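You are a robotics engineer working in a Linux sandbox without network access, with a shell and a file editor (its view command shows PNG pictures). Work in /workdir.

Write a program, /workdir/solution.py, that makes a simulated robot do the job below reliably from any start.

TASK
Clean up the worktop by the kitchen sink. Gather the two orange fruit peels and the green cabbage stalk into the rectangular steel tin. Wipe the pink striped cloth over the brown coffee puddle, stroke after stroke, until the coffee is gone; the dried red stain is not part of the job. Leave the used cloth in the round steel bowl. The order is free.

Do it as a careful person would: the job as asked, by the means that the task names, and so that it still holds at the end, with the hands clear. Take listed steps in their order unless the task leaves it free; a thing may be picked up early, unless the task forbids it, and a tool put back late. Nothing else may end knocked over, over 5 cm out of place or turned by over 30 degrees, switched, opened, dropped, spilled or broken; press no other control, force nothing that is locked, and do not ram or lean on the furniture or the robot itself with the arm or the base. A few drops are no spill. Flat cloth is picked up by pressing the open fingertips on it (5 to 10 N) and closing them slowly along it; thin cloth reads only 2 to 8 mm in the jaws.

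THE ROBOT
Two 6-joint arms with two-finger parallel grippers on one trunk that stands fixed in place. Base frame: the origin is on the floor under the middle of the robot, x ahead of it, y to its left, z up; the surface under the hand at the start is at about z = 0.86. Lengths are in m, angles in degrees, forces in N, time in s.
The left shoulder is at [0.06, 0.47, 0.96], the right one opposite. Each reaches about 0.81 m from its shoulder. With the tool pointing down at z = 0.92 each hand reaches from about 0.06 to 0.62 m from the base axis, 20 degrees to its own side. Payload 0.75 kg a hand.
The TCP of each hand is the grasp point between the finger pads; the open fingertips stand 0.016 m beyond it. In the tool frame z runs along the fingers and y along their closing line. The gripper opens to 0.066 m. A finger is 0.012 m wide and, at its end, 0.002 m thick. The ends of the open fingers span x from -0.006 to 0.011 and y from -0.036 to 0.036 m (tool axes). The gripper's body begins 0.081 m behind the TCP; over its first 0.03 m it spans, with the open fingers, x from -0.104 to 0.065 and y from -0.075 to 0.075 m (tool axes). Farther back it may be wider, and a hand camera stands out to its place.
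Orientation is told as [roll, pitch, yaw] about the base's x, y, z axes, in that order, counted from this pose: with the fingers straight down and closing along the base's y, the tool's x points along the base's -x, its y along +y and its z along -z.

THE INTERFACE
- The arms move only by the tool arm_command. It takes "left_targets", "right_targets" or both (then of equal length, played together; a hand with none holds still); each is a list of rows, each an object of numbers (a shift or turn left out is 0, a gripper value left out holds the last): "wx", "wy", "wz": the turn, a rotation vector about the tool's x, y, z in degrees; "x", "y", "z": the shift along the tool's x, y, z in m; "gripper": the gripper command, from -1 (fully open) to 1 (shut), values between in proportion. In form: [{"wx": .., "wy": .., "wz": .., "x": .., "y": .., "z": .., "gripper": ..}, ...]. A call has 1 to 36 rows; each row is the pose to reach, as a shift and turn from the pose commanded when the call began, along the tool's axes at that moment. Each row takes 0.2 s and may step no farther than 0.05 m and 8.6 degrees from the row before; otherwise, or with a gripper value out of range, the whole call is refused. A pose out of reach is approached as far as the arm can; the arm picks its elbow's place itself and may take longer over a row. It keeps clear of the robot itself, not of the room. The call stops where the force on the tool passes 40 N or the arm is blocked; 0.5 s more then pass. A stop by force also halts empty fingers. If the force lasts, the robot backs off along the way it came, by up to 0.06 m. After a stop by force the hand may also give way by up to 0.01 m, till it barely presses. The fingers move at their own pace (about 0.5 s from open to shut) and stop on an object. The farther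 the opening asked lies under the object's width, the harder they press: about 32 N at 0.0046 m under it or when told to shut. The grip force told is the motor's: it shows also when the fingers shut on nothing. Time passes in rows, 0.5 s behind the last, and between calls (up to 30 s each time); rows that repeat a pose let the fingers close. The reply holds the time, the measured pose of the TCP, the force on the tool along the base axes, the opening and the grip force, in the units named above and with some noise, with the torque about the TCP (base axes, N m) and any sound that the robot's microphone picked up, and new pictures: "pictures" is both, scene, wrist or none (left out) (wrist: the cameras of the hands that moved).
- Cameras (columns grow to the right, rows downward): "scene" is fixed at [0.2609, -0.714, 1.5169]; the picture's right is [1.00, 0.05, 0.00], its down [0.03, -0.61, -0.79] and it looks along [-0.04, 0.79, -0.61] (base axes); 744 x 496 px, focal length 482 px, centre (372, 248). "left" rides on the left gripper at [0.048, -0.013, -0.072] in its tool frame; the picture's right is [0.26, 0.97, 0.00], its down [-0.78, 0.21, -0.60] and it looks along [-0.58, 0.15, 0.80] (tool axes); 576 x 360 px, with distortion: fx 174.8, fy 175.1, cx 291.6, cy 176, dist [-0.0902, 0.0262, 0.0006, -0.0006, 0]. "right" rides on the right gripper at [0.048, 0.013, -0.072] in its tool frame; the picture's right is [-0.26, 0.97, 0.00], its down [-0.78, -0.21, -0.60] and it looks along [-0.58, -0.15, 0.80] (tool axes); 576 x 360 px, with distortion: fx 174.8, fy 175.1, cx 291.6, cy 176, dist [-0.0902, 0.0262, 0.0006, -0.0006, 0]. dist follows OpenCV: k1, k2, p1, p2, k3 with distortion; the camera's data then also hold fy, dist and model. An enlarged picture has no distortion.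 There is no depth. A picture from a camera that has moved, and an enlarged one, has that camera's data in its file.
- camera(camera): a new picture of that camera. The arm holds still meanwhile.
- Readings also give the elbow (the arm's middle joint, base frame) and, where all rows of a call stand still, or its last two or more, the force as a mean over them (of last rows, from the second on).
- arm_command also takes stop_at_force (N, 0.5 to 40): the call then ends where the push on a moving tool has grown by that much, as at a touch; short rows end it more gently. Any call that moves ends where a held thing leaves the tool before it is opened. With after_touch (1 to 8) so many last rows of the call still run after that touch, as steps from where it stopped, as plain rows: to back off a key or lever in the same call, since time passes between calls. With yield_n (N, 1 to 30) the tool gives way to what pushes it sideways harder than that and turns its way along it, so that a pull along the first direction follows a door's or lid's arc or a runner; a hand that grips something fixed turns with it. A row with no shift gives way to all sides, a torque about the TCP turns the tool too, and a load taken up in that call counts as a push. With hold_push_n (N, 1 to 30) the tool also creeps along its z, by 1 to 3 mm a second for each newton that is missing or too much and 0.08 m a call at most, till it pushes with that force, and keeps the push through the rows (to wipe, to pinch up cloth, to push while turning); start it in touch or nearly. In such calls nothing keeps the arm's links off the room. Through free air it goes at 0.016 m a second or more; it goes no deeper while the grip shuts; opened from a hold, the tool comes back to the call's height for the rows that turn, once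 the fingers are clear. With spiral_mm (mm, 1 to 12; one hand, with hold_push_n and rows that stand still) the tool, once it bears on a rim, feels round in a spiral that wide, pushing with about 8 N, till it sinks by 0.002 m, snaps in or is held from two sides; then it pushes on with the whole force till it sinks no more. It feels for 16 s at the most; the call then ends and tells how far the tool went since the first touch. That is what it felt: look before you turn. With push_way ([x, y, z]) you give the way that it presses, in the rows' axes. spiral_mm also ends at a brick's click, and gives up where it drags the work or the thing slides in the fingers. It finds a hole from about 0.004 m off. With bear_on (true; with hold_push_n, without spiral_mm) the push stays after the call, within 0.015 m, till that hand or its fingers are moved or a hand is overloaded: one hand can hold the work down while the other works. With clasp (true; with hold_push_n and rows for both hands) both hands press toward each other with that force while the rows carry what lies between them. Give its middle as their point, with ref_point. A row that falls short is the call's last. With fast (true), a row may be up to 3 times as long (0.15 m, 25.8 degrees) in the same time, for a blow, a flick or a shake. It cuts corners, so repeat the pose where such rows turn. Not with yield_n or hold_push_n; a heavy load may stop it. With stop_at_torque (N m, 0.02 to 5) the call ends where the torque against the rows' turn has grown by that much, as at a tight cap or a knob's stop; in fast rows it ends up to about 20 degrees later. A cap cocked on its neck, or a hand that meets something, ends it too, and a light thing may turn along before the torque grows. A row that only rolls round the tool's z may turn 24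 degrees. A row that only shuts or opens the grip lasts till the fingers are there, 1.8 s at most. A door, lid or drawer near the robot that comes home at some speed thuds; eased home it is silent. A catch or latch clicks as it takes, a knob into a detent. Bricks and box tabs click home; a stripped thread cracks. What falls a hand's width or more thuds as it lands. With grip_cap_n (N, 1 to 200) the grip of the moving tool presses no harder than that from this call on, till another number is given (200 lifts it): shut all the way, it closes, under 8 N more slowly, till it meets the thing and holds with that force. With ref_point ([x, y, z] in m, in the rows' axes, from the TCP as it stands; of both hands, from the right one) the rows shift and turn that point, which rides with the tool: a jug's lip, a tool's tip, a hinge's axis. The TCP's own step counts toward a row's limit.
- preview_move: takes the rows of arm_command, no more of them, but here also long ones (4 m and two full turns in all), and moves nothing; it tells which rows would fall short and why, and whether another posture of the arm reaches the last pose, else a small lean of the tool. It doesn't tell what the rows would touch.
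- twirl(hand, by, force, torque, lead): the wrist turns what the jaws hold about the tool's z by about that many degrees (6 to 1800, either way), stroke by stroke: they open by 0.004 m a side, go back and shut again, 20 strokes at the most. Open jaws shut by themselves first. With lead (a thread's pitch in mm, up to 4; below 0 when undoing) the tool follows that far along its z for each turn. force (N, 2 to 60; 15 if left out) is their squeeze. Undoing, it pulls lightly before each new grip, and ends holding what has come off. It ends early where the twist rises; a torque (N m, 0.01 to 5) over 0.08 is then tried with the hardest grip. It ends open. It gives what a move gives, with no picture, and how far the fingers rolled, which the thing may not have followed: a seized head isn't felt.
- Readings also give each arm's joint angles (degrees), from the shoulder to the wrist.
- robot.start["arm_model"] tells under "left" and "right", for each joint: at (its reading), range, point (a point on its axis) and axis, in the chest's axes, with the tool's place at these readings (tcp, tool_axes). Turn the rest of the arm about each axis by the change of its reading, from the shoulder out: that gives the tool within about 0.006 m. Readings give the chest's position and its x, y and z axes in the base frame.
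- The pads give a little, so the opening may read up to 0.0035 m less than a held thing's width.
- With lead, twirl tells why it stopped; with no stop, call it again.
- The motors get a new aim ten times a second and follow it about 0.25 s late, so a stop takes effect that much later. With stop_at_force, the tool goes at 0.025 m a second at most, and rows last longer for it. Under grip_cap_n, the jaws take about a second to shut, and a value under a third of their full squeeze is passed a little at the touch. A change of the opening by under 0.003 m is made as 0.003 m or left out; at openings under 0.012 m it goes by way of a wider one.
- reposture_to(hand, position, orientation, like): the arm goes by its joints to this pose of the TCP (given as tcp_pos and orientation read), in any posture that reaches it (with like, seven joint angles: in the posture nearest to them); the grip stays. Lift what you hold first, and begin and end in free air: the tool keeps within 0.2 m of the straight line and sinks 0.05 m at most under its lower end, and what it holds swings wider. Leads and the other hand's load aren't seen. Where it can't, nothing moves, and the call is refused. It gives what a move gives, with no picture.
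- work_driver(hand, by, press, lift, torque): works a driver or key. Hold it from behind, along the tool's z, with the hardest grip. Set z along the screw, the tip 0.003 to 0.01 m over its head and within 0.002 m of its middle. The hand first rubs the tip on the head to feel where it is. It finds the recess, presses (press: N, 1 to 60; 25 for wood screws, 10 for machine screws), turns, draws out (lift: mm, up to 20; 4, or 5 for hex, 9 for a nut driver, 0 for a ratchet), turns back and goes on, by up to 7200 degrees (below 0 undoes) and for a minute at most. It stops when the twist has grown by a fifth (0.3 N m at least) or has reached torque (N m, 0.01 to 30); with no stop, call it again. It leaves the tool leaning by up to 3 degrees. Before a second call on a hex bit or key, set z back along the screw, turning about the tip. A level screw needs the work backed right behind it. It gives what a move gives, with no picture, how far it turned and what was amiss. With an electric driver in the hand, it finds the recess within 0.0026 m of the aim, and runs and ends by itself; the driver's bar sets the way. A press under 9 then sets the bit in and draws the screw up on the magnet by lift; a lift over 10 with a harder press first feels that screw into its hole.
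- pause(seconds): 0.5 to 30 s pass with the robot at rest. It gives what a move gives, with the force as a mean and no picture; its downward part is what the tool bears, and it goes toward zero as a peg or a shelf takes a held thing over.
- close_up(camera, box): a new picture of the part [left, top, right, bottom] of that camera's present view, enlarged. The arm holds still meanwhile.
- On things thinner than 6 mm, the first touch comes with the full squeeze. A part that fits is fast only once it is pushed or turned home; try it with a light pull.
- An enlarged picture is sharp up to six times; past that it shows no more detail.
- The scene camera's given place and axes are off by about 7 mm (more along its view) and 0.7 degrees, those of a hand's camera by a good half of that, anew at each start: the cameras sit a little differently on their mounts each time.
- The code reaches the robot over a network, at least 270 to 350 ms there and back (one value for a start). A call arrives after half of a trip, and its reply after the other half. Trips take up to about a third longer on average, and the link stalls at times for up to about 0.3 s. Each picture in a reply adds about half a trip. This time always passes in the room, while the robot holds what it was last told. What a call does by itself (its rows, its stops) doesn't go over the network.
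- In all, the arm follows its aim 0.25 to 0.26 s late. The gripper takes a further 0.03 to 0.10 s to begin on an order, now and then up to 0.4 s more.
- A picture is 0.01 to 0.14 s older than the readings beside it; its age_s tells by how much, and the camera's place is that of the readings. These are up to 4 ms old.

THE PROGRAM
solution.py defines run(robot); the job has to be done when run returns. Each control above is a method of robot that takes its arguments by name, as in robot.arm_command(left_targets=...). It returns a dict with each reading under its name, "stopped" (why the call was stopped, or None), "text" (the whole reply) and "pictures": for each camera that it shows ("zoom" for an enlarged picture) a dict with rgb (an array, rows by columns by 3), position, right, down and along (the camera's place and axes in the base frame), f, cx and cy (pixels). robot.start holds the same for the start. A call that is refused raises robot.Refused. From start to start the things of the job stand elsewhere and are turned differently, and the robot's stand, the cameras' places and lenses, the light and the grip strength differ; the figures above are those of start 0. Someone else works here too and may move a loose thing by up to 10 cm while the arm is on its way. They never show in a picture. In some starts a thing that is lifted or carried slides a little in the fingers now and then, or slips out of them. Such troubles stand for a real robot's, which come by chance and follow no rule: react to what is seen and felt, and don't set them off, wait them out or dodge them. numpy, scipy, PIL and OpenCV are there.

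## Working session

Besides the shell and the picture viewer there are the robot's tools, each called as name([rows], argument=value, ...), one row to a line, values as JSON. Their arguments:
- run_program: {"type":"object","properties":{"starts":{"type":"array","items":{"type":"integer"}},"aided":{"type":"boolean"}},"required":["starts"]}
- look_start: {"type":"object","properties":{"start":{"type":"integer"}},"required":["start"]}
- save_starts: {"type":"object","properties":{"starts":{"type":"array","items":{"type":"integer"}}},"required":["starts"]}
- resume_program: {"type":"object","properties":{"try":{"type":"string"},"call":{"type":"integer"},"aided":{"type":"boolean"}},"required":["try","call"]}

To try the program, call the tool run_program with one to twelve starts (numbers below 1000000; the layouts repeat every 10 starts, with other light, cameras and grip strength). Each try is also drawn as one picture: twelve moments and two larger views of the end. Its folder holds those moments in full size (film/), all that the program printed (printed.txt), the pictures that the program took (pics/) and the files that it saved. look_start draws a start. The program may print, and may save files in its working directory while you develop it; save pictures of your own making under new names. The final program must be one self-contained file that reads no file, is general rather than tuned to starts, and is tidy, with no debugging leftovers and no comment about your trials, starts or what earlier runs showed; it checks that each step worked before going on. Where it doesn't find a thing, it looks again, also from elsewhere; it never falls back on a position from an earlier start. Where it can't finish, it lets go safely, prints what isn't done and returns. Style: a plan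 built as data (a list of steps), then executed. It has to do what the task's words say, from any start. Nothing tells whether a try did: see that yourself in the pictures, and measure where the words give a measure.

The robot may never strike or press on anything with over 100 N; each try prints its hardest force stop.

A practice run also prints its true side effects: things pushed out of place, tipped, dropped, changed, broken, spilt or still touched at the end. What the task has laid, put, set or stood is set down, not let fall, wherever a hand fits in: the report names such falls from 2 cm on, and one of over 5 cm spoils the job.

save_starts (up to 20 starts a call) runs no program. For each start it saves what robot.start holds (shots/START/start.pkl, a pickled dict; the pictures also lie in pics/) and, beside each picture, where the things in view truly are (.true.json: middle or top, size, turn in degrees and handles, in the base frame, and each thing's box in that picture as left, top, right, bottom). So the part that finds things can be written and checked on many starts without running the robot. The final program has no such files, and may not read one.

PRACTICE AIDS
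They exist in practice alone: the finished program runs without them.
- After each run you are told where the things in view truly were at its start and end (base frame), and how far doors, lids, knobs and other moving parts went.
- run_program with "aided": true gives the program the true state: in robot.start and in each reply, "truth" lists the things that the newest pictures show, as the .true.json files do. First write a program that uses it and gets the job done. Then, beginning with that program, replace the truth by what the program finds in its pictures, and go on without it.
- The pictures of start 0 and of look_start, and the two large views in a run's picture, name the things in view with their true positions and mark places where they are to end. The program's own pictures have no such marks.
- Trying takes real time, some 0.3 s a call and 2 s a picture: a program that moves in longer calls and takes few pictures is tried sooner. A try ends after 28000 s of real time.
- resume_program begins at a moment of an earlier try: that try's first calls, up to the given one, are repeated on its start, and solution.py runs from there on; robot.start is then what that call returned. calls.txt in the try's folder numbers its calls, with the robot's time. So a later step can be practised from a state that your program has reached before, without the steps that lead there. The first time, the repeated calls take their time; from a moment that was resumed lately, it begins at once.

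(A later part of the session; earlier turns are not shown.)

```bash
cd /workdir && cat src/60_job.py src/90_run.py dev/build.sh dev/debug.py
```

```text
# ---------------------------------------------------------------- the job

class Job:
    """What is known of the worktop, and the steps that work on it."""

    def __init__(self, robot):
        self.left, self.right = Arm(robot, 'left'), Arm(robot, 'right')
        self.corner = None          # of the steriliser's door
        self.tin = self.bowl = None
        self.scraps = []            # those last seen outside the tin
        self.filled = []            # place along the tin and top of those in it
        self.held = None            # the middle of a held scrap in the tool frame

    # ---- getting about

    def rims(self):
        return [block(thing) for block, thing in ((tin_block, self.tin), (bowl_block, self.bowl)) if thing]

    def travel(self, arm, pose, gap=None):
        arm.travel(pose, appliances(self.corner) + self.rims(), self.corner[0] - 0.16, gap)

    def lookout(self, arm, y):
        """A pose high over the front of the worktop, from which the hand sees the whole strip."""
        return Pose(np.array([self.corner[0] - 0.19, y, TOP + 0.25]), -15.0 * arm.sign, -12.0)

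    def look_from(self, arm, y):
        self.travel(arm, self.lookout(arm, y))
        return arm.look(square=True)

    def strip(self, y, reach, inset=0.0):
        """Bounds of the free strip of worktop around y."""
        return (np.array([self.corner[0] - 0.22 + inset, y - reach]), np.array([self.corner[0] + 0.01 - inset, y + reach]))

    def find_appliances(self):
        self.right.move(Pose(np.array([0.24, -0.35, TOP + 0.26]), 15.0, -15.0))
        for y, lean in ((0.1, -15), (0.02, -15), (0.18, -15), (0.1, -28)):
            self.left.move(Pose(np.array([0.24, y, TOP + 0.26]), -15.0, lean))
            self.corner = find_door(self.left.look(square=True))
            if self.corner is not None:
                return
        raise Setback('the appliances were not seen')

    # ---- the scraps

    def note_things(self, view):
        """Notes the tin, the bowl and the scraps that a view from a lookout shows."""
        y = view.eye[1]
        tin = find_tin(view, *self.strip(y + 0.05, 0.22, 0.03))
        if tin.score > 0.33:
            self.tin = tin
        bowl = find_bowl(view, *self.strip(y - 0.03, 0.13, 0.05))
        if bowl.score > 0.27:
            self.bowl = bowl
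        mirrors = [(self.tin.place(tin_outline()[:, :2] * 1.08), TIN[2])] if self.tin else []
        mirrors += [(self.bowl.place(bowl_outline()[:, :2] * 1.04), BOWL_HEIGHT)] if self.bowl else []
        self.scraps = find_scraps(view, *self.strip(y, 0.25), mirrors)

    def find_vessels(self):
        for offset in (-0.12, 0.1, 0.22, -0.2, 0.0):
            self.note_things(self.look_from(self.left, self.corner[1] + offset))
            if self.tin and self.bowl and offset > 0:
                return
        if not self.tin:
            raise Setback('the tin was not seen')

    def next_scrap(self):
        """The scrap nearest to the robot, whose going makes room for the others; None if none is left."""
        for offset in (0.02, 0.15, -0.12, 0.28):
            self.note_things(self.look_from(self.left, self.corner[1] + offset))
            if self.scraps:
                return min(self.scraps, key=lambda scrap: scrap.xy[0])
        return None

    def come_down_on(self, scrap, aim, blocks):
        """Brings the fingers down to the aim, following the scrap by eye. Tells where the scrap lay."""
        arm = self.left
        self.travel(arm, aim.approach()[0], aim.gap)
        for slack in (0.025, 0.012):
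            found = [s for s in find_scraps(arm.look(), scrap.xy - 0.05, scrap.xy + 0.05, base=scrap.base)
                     if s.kind == scrap.kind and norm(s.xy - scrap.xy) < slack and abs(wrap(s.yaw - scrap.yaw, 180)) < 25]
            if not found:
                raise Setback('the scrap is no longer where it was')
            seen = max(found, key=lambda s: s.score)
            aim.pose = aim.pose.moved(at(seen.xy - scrap.xy, 0))
            scrap = seen
            if crowding(aim.approach(), aim.gap, blocks).max() > aim.tight + 0.01:
                raise Setback('the scrap lies in a tighter place than it seemed')
            if slack > 0.02:
                arm.follow(aim.approach()[1:3], 0.01)
        arm.settle(aim.approach()[2])
        arm.sink(aim.pose.moved(-0.02 * UP), 5.0)
        miss = arm.tcp[2] - aim.pose.position[2]
        if miss > (0.009 if arm.has_touched else 0.016):
            raise Setback('the fingers did not come down as far as they should')
        return scrap, miss

    def draw_out(self, scrap, others):
        arm, blocks = self.left, appliances(self.corner) + others
        aim = best_aim(draws(scrap, others), blocks, arm.reaches)
        self.come_down_on(scrap, aim, blocks)
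        arm.glide(arm.pose.moved(aim.then), 0.008, hold_push_n=2.0, push_way=arm.downward())
        arm.move(arm.pose.moved(0.03 * UP), 0.01)

    def pick(self, scrap, aim, blocks):
        arm = self.left
        scrap, miss = self.come_down_on(scrap, aim, blocks)
        arm.set_gap(0.0, grip_cap_n=5.0)
        if not 0.015 < arm.gap < aim.gap - 0.002:
            raise Setback('the fingers did not close on the scrap')
        arm.note_touch(miss)
        taken = arm.pose
        arm.move(taken.moved(0.025 * UP), 0.01)
        arm.move(arm.pose.raised_to(CARRY), 0.015)
        held = fit_scrap(arm.look().as_from(taken.position, taken.tool), scrap)
        if arm.gap < 0.012 or held.score < 0.3:
            raise Setback('the scrap did not come up with the hand')
        self.held = taken.tool.T @ (at(held.xy, held.base + SCRAP[2] / 2) - taken.position)

    def tin_again(self):
        """Looks at the tin anew; tells how far it lies from where it was thought to be."""
        view, known = self.left.look(), self.tin
        tin = find_tin(view, known.xy - 0.02, known.xy + 0.02, known.yaw + np.arange(-9, 10, 3), 0.004)
        if tin.score < 0.3:
            tin = find_tin(view, *self.strip(known.xy[1], 0.13, 0.03))
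        if tin.score < 0.3:
            raise Setback('the tin was not seen')
        self.tin = replace(tin, yaw=known.yaw + wrap(tin.yaw - known.yaw, 180))
        return norm(tin.xy - known.xy) + 0.001 * abs(self.tin.yaw - known.yaw)

    def deposit(self):
        arm = self.left
        gap = arm.gap + 0.009
        aim = best_aim(deposits(self.tin, self.filled, self.held, gap, arm.yaw_range),
                       appliances(self.corner) + tin_walls(self.tin), arm.reaches, plumb_line)
        low = max(TOP + TIN[2] + TIP + 0.024, aim.pose.position[2] + 0.02)
        self.travel(arm, aim.pose.at_height(TOP + 0.17))
        for slack in (0.02, 0.01):
            before = self.tin
            if self.tin_again() > slack:
                raise Setback('the tin is no longer where it was')
            aim.pose = replace(aim.pose, position=at(self.tin.place(before.local(aim.pose.position)), aim.pose.position[2]),
                               yaw=aim.pose.yaw + self.tin.yaw - before.yaw)
            if slack > 0.015:
                arm.move(aim.pose.at_height(low), 0.012)
        arm.settle(aim.pose.at_height(low))
        arm.sink(aim.pose, 8.0)
        if arm.tcp[2] - aim.pose.position[2] > 0.016:
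            raise Setback('the scrap did not go down into the tin')
        middle = arm.tcp + arm.pose.tool @ self.held
        arm.set_gap(gap)
        self.held = None
        self.filled.append((self.tin.local(middle)[0], middle[2] + SCRAP[2] / 2 - 0.003))
        arm.move(arm.pose.moved((CARRY + 0.01 - arm.tcp[2]) * UP), 0.01)

    def gather_scrap(self):
        """Takes one scrap to the tin, unless none is left outside it."""
        arm = self.left
        if self.held is None or arm.gap < 0.012:
            self.held = None
            arm.set_gap(OPEN)
            for may_draw in (True, True, False):
                scrap = self.next_scrap()
                if scrap is None:
                    return
                others = self.rims() + [scrap_block(other) for other in self.scraps if other is not scrap]
                blocks = appliances(self.corner) + others
                aim = best_aim(grasps(scrap, arm.yaw_range), blocks, arm.reaches)
                if aim and (aim.cost + 2 * aim.tight < 0.011 or not may_draw):
                    break
                self.draw_out(scrap, others)
            self.pick(scrap, aim, blocks)
        self.deposit()


@dataclass
class Step:
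    name: str
    action: callable
    tries: int = 3


PLAN = [
    Step('find the appliances', Job.find_appliances, 1),
    Step('find the tin and the bowl', Job.find_vessels, 2),
    Step('gather the first scrap', Job.gather_scrap, 5),
    Step('gather the second scrap', Job.gather_scrap, 5),
    Step('gather the third scrap', Job.gather_scrap, 5),
]


def run(robot):
    job = Job(robot)
    for step in PLAN:
        for _ in range(step.tries):
            try:
                step.action(job)
                break
            except Setback as setback:
                print(f'{step.name}: {setback}')
                job.left.move(job.left.pose.moved(max(CARRY - job.left.tcp[2], 0) * UP), 0.01)
        else:
            print('Not done:', step.name)
            return
#!/bin/sh
cd /workdir
if [ "$1" = final ]; then cat src/*.py > solution.py; else cat src/*.py $@ dev/debug.py > solution.py; fi
python -m pyflakes solution.py 2>/dev/null; python -c "import ast;ast.parse(open('solution.py').read())"


# ======== development wrapper (not part of the final program) ========
import pickle as _pk, traceback as _tb, sys as _sys, time as _time
_LOG = []
_run = run
def note(*a, **k):
    _LOG.append(('note', a, k))
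class _Proxy:
    def __init__(s, r):
        s._r = r; s.start = r.start; s.Refused = r.Refused; _LOG.append(('start', '', {}, r.start))
    def __getattr__(s, name):
        f = getattr(s._r, name)
        def call(**kw):
            fr = _sys._getframe(1); st = []
            while fr is not None and fr.f_code.co_name != 'run':
                st.append(fr.f_code.co_name); fr = fr.f_back
            out = f(**kw)
            _LOG.append((name, '/'.join(st[::-1]), kw, out))
            return out
        return call
def _plain(o):
    if hasattr(o, '__dataclass_fields__'): return {k: _plain(getattr(o, k)) for k in o.__dataclass_fields__}
    if isinstance(o, (list, tuple)): return [_plain(x) for x in o[:12]]
    if isinstance(o, np.ndarray) and o.size > 40: return ('array', o.shape, o.mean(0) if o.ndim == 2 else None)
    return o
def _spy(name):
    f = globals()[name]
    def g(*a, **k):
        r = f(*a, **k); note(name, _plain(r)); return r
    globals()[name] = g
for _n in ('find_tin', 'find_bowl', 'find_scraps', 'find_door', 'best_aim', 'find_patch', 'coffee_left', 'cloth_middle'):
    if _n in globals(): _spy(_n)
_take = Arm._take_in
def _take_in(self, picture, square):
    v = _take(self, picture, square)
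    note('view', dict(side=self.side, off=self.offsets, true=(v.tcp, v.tool), white=v.white, tcp=np.array(self.reading('tcp_pos')), tool=self.read_tool, gap=self.gap, angles=self.pose.angles))
    return v
Arm._take_in = _take_in
_touch = Arm.note_touch
def _note_touch(self, miss):
    _touch(self, miss); note('touch', f'miss {miss*1000:.1f} offsets {np.degrees(self.offsets[:6]).round(1)} {self.offsets[6]*1000:.1f}')
Arm.note_touch = _note_touch
def run(robot):
    t0 = _time.process_time()
    try:
        _run(_Proxy(robot))
    except Exception:
        print(_tb.format_exc()[-900:])
    finally:
        _pk.dump(_LOG, open('log.pkl', 'wb'))
        print('cpu %.0f s' % (_time.process_time() - t0))
```

```bash
cd /workdir && cat dev/lg.py dev/load.py dev/tplan2.py dev/base.py dev/e2.py dev/e3.py dev/e4.py; ls runs shots; nproc
```

```text
import sys,glob,os; sys.path.insert(0,'/workdir/dev')
from load import *
def rundir(r):
    r=str(r)
    if os.path.isdir(f'/workdir/runs/{r}'): return f'/workdir/runs/{r}'
    return sorted(glob.glob(f'/workdir/runs/*_start{r}'))[-1]
def load(r): return pickle.load(open(rundir(r)+'/log.pkl','rb'))
def f3(v,k=1000): return '('+','.join('%d'%round(x*k) for x in v)+')'
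def th(d): return 'None' if d is None else f"{d['kind'][:1]}{f3(d['xy'])}{d['yaw']:.0f}° s{d['score']:.2f}"
def fmt(n,r):
    if n in('find_tin','find_bowl'): return th(r)
    if n=='find_scraps': return ' '.join(th(x) for x in r)
    if n=='best_aim': return 'None' if r is None else f"{f3(r['pose']['position'])} {r['pose']['yaw']:.0f},{r['pose']['lean']:.0f},{r['pose']['roll']:.0f} c{r['cost']*1000:.1f} t{r['tight']*1000:.1f}"
    if n=='view': return f"tilt {None if r['tilt'] is None else np.degrees(r['tilt']).round(1)} h {r['h']*1000:.1f}"
    return str(r)[:150]
SH={'fruit peel':'p','cabbage stalk':'s','steel loaf tin':'T','scrap bowl':'B','dish cloth':'C'}
def truth(o): return ' '.join(f"{SH[t['name']]}{f3(t['centre'])}{t.get('yaw','')}"+(f"^{t['tilt']}" if t.get('tilt') else '') for t in o.get('truth',[]) if t['name'] in SH)
def dump(r,a=0,b=10**6,skip=('travel','settle')):
    L=load(r); k=0; pic=-1; last=''
    for e in L:
        if e[0]=='note':
            if a<=k<=b and e[1][0]!='view': print('      ',e[1][0],fmt(*e[1]))
            continue
        n,st,kw,o=e
        if n=='start': continue
        k+=1
        if n=='camera': pic+=1
        if not a<=k<=b: continue
        s=[x for x in st.split('/') if x not in('play','glide','move','run','<lambda>','<genexpr>','<listcomp>')]
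        if n=='camera':
            t=truth(o); print(k,f'PIC{pic}','/'.join(s[-3:-1]),'TRUE '+t if t!=last else ''); last=t; continue
        if s and s[-1] in skip and not o['stopped']: continue
        h='left' if 'left_targets' in kw else 'right'
        print(k,h[0],'/'.join(s[-2:]),f3(o[h+'_tcp_pos']),f3(o[h+'_orientation'],1),'F',f3(o[h+'_contact_force'],1),'g%.1f/%.0f'%(o[h+'_finger_gap']*1000,o[h+'_grasp_force']),(o['stopped'] or '').split(';')[0].replace('the force on the tool changed by as much as was asked','force').replace('stopped in ',''))
def vws(r):
    L=load(r); out=[]; o=None
    for e in L:
        if e[0] in('camera',): o=e[3]; st=e[1]; pend=True
        elif e[0]=='note' and e[1][0]=='view' and o is not None and pend:
            d=e[1][1]; p=o['pictures'][d['side']]
            v=View(p,d['tcp'],d['tool'],d['gap']).as_from(*d['true']); v.white=d['white']; v.st=st; v.d=d; v.o=o; v.notes=[]; out.append(v); pend=False
        elif e[0]=='note' and out: out[-1].notes.append(e[1])
    return out
def overlay(v,k=1):
    im=cv2.resize(v.rgb,None,fx=k,fy=k,interpolation=cv2.INTER_CUBIC)
    def dr(xy,z,c): cv2.polylines(im,[((v.project(np.c_[xy,np.full(len(xy),z)]).clip(-2000,2000)+.5)*k*8-4).astype(np.int32)],True,c,1,cv2.LINE_AA,3)
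    def dense(P): return np.vstack([np.linspace(a,b,8) for a,b in zip(P,np.roll(P,-1,0))])
    for n,r in v.notes:
        if n=='find_tin': dr(dense(rect(r['xy'],r['yaw'],0.157,0.072)),TOP+TIN[2],(255,255,0) if r['score']>0.3 else (255,0,0))
        if n=='find_bowl': dr(r['xy']+bowl_outline()[:,:2],TOP+BOWL_HEIGHT,(0,255,255) if r['score']>0.27 else (255,0,0))
        if n=='find_scraps':
            for s in r: dr(Thing(s['xy'],s['yaw']).place(SCRAP_OUTLINE),s['base']+0.014,(0,0,255))
    return im
def sheet(r,sel=None,cols=3,k=1,path='/workdir/dev/z.png'):
    V=vws(r); ims=[]
    for i in (range(len(V)) if sel is None else sel):
        if i>=len(V): continue
        im=overlay(V[i],k); cv2.putText(im,f"{i} {'/'.join(V[i].st.split('/')[-3:-1])}",(4,im.shape[0]-8),0,0.5,(255,255,0),1); ims.append(im)
    mont(ims,cols,path)
if __name__=='__main__':
    dump(sys.argv[1],*map(int,sys.argv[2:4]),skip=() if len(sys.argv)>4 else ('travel','settle'))
import sys,glob,pickle,time; sys.path.insert(0,'/workdir/dev')
from mont import mont
exec(''.join(open(f).read() for f in sorted(glob.glob('/workdir/src/*.py'))))
def pics(run):
    L=pickle.load(open(f'/workdir/runs/{run}/log.pkl','rb'));last={}
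    hand=None
    for t,o in L:
        last={**last,**o}
        for c,p in o['pictures'].items():
            if c=='scene': continue
            if c!='zoom': hand=c
            yield t,c,hand,p,last
def raw(p,o,h,D=np.eye(3)):
    v=View(p,np.array(o[h+'_tcp_pos']),turn('xyz',o[h+'_orientation'])@FINGERS_DOWN,o[h+'_finger_gap']); return v.as_from(v.tcp,D@v.tool)
def views(n):
    """corrected views of the survey set"""
    import os
    f=f'/workdir/dev/cache{n}.pkl'
    P=list(pics(f'006_start{n}'))
    if not os.path.exists(f):
        W={'left':[],'right':[]}
        for t,c,h,p,o in P:
            if c=='zoom': continue
            v=raw(p,o,h); v.balance(TOP,(0.25,-0.4),(0.42,0.4))
            q=o[h+'_joint angles'][0]*(1 if h=='left' else -1)
            W[h].append(turn('z',q)@squaring_turn(v,np.radians(2.5)))
        print(n,*[np.degrees(w).round(1) for w in W['left']])
        pickle.dump(W,open(f,'wb'))
    W=pickle.load(open(f,'rb'));V=[]
    for t,c,h,p,o in P:
        q=o[h+'_joint angles'][0]*(1 if h=='left' else -1)
        v=raw(p,o,h,Rotation.from_rotvec(turn('z',-q)@np.median(W[h],0)).as_matrix()); v.balance(TOP,(0.25,-0.4),(0.42,0.4)); v.hand=h; v.kind=c
        V.append(v)
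    T={}
    for t in P[0][4]['truth']: T.setdefault(t['name'],[]).append(t)
    return V,T
def u8(m,k=170): return np.ascontiguousarray((m.rgb*k*np.where(m.seen,1,0.5)[...,None]+np.where(m.seen,0,1)[...,None]*[0,0,60]).clip(0,255).astype(np.uint8))
def poly(im,m,pts,col=(255,0,0)): cv2.polylines(im,[(m.to_cells(pts)[:,::-1]*8).round().astype(np.int32)],True,col,1,cv2.LINE_AA,3)
def rect(c,a,l,w):
    u=heading(a);v=heading(a+90); return np.array([c[:2]+u*l/2*s+v*w/2*t for s,t in((1,1),(1,-1),(-1,-1),(-1,1))])
np.set_printoptions(suppress=True,linewidth=200)
import sys; sys.path.insert(0,'/workdir/dev')
from load import *
class R: start=pickle.load(open('/workdir/shots/0/start.pkl','rb'))
arm=Arm(R,'left')
for n in map(int,sys.argv[1:]):
    V,T=views(n)
    piv=np.array(T['steriliser door'][0]['pivot']); corner=piv[:2]-[0,0.33]
    S=[Thing(np.array(t['centre'][:2]),t['yaw']) for k in('fruit peel','cabbage stalk') for t in T[k]]
    t=T['steel loaf tin'][0]; tin=Thing(np.array(t['centre'][:2]),t['yaw']+90)
    bowl=Thing(np.array(T['scrap bowl'][0]['centre'][:2]))
    S.sort(key=lambda s:s.xy[0]); sc=S[2]
    B=appliances(corner)+[tin_block(tin),bowl_block(bowl)]
    def cl(g,B):
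        P=np.vstack([hand_points(g.gap)@p.tool.T+p.position for p in g.approach()]); H=hand_points(g.gap)
        return [f'{int(1000*d.min())}'+(f"@{d.argmin()//len(H)}{(H[d.argmin()%len(H)]*1000).astype(int)}" if d.min()<0.014 else '') for d in (b.distance(P) for b in B)]+[int(1000*((GRIPPER_BODY@g.pose.tool.T+g.pose.position)[:,2].min()-TOP))]
    G=list(grasps(sc,arm.yaw_range))
    for g in G: g.tight=crowding(g.approach(),g.gap,B).max()
    G.sort(key=lambda g:g.cost+g.tight); seen=set()
    for g in G:
        k=(round(g.pose.yaw),g.pose.lean>0)
        if k in seen: continue
        seen.add(k)
        print(n,f"skew {wrap(g.pose.yaw-sc.yaw,180)} {g.pose.angles} c{g.cost:.2f} t{g.tight:.2f}",arm.reaches(g.approach()[0]),arm.reaches(g.pose),*cl(g,B))
        if len(seen)>4: break
import pickle, numpy as np, cv2
from scipy.spatial.transform import Rotation as Rot
DOWN = np.diag([-1.0, 1.0, -1.0])
def rpy(r, p, y):
    return Rot.from_euler('xyz', [r, p, y], degrees=True).as_matrix() @ DOWN
class Rig:
    def __init__(s, robot):
        s.r = robot; s.last = robot.start; s.log = [('start', robot.start)]
    def call(s, name, tag='', **kw):
        out = getattr(s.r, name)(**kw)
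        if 'left_tcp_pos' in out or 'right_tcp_pos' in out:
            s.last = {**s.last, **out}
        s.log.append((tag or name, out))
        return out
    def pose(s, h):
        return np.array(s.last[h + '_tcp_pos']), rpy(*s.last[h + '_orientation'])
    def rows(s, h, p, R=None, grip=None, step=0.03, ang=7.0):
        p0, R0 = s.pose(h)
        d = R0.T @ (np.array(p) - p0)
        w = np.zeros(3) if R is None else Rot.from_matrix(R0.T @ R).as_rotvec(degrees=True)
        n = int(max(1, np.ceil(np.linalg.norm(d) / step), np.ceil(np.linalg.norm(w) / ang)))
        rows = []
        for k in range(1, n + 1):
            row = dict(zip(('x', 'y', 'z', 'wx', 'wy', 'wz'), map(float, np.r_[d, w] * k / n)))
            if grip is not None: row['gripper'] = grip
            rows.append(row)
        return rows
    def go(s, h, p, R=None, grip=None, step=0.03, tag='', **kw):
        rows = s.rows(h, p, R, grip, step)
        out = s.call('arm_command', tag, **{h + '_targets': rows}, **kw)
        if tag != 'wipe': s.show(h, tag, p)
        return out
    def show(s, h, tag='', p=None):
        o = s.last
        print(tag, h, 't', o['time'], 'want', None if p is None else np.round(p, 4), 'at', o[h + '_tcp_pos'], o[h + '_orientation'], 'F', o[h + '_contact_force'], 'gap', o[h + '_finger_gap'], o[h + '_grasp_force'], o.get('stopped'))
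    def save(s, name='log.pkl'):
        pickle.dump(s.log, open(name, 'wb'))
def zoom_at(g, P, half=60):
    p = g.r.start['pictures']['scene']; d = np.array(P) - p['position']
    u = p['cx'] + p['f'] * d @ p['right'] / (d @ p['along']); v = p['cy'] + p['f'] * d @ p['down'] / (d @ p['along'])
    box = [max(0, u - 1.5 * half), max(0, v - half), min(744, u + 1.5 * half), min(496, v + half)]
    return g.call('close_up', 'zoom', camera='scene', box=[int(b) for b in box])
def run(robot):
    g = Rig(robot)
    try:
        P = np.array([0.2, 0.2, 1.02]); cam = robot.start['pictures']['scene']['position']
        x = cam - P - [0, 0, 0.05]; x /= np.linalg.norm(x); y = np.cross([0, 0, -1], x); y /= np.linalg.norm(y); z = np.cross(x, y)
        R = np.array([x, y, z]).T
        g.go('left', P, R, grip=-0.2); g.go('left', P, R, grip=-0.2); zoom_at(g, P - z * 0.07, 85)
        R = np.array([-y, x, z]).T
        g.go('left', P, R); g.go('left', P, R); zoom_at(g, P - z * 0.07, 85)
        g.go('left', [0.25, 0.4, 1.1], rpy(0, 0, 0), grip=-1)
        C = np.array([0.353, -0.153, 0.861]); R = rpy(0, 0, -90)
        g.go('right', [0.33, -0.153, 1.05], R, pictures='wrist', tag='look')
        g.go('right', C + [0, 0, 0.06], R); g.go('right', C + [0, 0, 0.04], R, pictures='wrist', tag='look')
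        o = g.go('right', C + [0, 0, 0.0], R, step=0.004, stop_at_force=8, tag='touch'); print(o['text'][:300])
        zoom_at(g, C)
        rows = [{'gripper': -1.0}] * 6 + [{'gripper': float(a)} for a in np.linspace(-1, 1, 16)] + [{'gripper': 1.0}] * 3
        o = g.call('arm_command', right_targets=rows, hold_push_n=7, pictures='wrist'); g.show('right', 'pinch'); print(o['text'][:300])
        zoom_at(g, C)
        g.go('right', C + [0, 0, 0.16], R, step=0.02, pictures='wrist', tag='lift')
        zoom_at(g, C + [0, 0, 0.1], 80)
    finally:
        g.save()
SC = dict(position=np.array([-0.4202,  0.4122,  1.4983]), right=np.array([-0.4221, -0.9065,  0.]), down=np.array([-0.4623,  0.2153, -0.8602]), along=np.array([ 0.7798, -0.3631, -0.51]), f=681.4, cx=372, cy=248)
def zoom_at(g, P, half=60):
    p = SC; d = np.array(P) - p['position']
    u = p['cx'] + p['f'] * d @ p['right'] / (d @ p['along']); v = p['cy'] + p['f'] * d @ p['down'] / (d @ p['along'])
    box = [max(0, u - 1.5 * half), max(0, v - half), min(744, u + 1.5 * half), min(496, v + half)]
    return g.call('close_up', 'zoom', camera='scene', box=[int(b) for b in box])
def run(robot):
    g = Rig(robot)
    try:
        P = np.array([0.353, -0.34, 0.86])
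        for rep in range(6):
            for x, y in ((0.353, -0.42), (0.353, -0.22)) if rep < 1 else ((0.328, -0.24), (0.328, -0.43), (0.378, -0.43), (0.378, -0.24)) if rep % 2 else ((0.353, -0.43), (0.353, -0.22)):
                o = g.go('right', [x, y, g.pose('right')[0][2]], None, step=0.015, hold_push_n=5, tag='wipe')
            o = g.go('right', [0.353, -0.15, g.pose('right')[0][2]], None, step=0.015, hold_push_n=5, tag='wipe')
            zoom_at(g, P, 50)
        g.go('right', [0.353, -0.2, 1.02], rpy(0, 0, -90), step=0.02, tag='lift')
        g.go('right', [0.33, -0.39, 1.02], rpy(0, 0, -90), step=0.02, pictures='wrist', tag='lift')
        g.go('right', [0.28, -0.33, 1.06], rpy(0, 0, 0), step=0.02, pictures='wrist', tag='lift')
        g.go('right', [0.33, -0.33, 1.06], rpy(0, -20, 0), step=0.02, pictures='wrist', tag='lift')
    finally:
        g.save()
def hproj(p, X):
    c = (np.array(X) - p['position']) @ np.array([p['right'], p['down'], p['along']]).T
    x, y = c[0] / c[2], c[1] / c[2]; r = x * x + y * y; f = 1 + p['dist'][0] * r + p['dist'][1] * r * r
    return p['f'] * x * f + p['cx'], p['fy'] * y * f + p['cy']
def run(robot):
    g = Rig(robot); g.show = lambda *a: None
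    T = {t['name']: np.array(t['centre']) for t in robot.start['truth']}
    x0 = T['dish cloth'][0] - 0.353
    def R(h, pitch=-15):
        return Rot.from_euler('y', pitch, degrees=True).as_matrix() @ rpy(0, 0, -15 if h == 'left' else 15)
    def zoom(h, o, P, w):
        u, v = hproj(o['pictures'][h], P)
        g.call('close_up', 'zoom', camera=h, box=[int(max(0, u - w * 1.6)), int(max(0, v - w)), int(min(576, u + w * 1.6)), int(min(360, v + w))])
    try:
        g.go('right', [0.24, -0.35, 1.12], R('right'), pictures='wrist', tag='sv')
        g.go('left', [0.24, 0.1, 1.12], R('left'), pictures='wrist', tag='sv')
        o = g.go('left', [0.28 + x0, 0.25, 1.12], R('left'), pictures='wrist', tag='sv')
        zoom('left', o, T['steel loaf tin'], 65)
        o = g.go('left', [0.30 + x0, T['steel loaf tin'][1] + 0.02, 1.05], R('left', -25), pictures='wrist', tag='sv')
        zoom('left', o, T['steel loaf tin'], 85)
        g.go('left', [0.24, 0.35, 1.12], R('left'))
        g.go('right', [0.28 + x0, -0.25, 1.12], R('right'), pictures='wrist', tag='sv')
        o = g.go('right', [0.28 + x0, T['scrap bowl'][1] - 0.03, 1.1], R('right'), pictures='wrist', tag='sv')
    finally:
        g.save()
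runs:
002_start9
003_start9
004_start9
005_start9
006_start20
006_start21
006_start22
006_start23
006_start24
006_start25
006_start26
006_start27
006_start28
006_start29
007_start4
008_start4
009_start4

shots:
0
1
10
11
12
13
14
15
16
17
18
19
2
3
4
5
6
7
8
9
2
```

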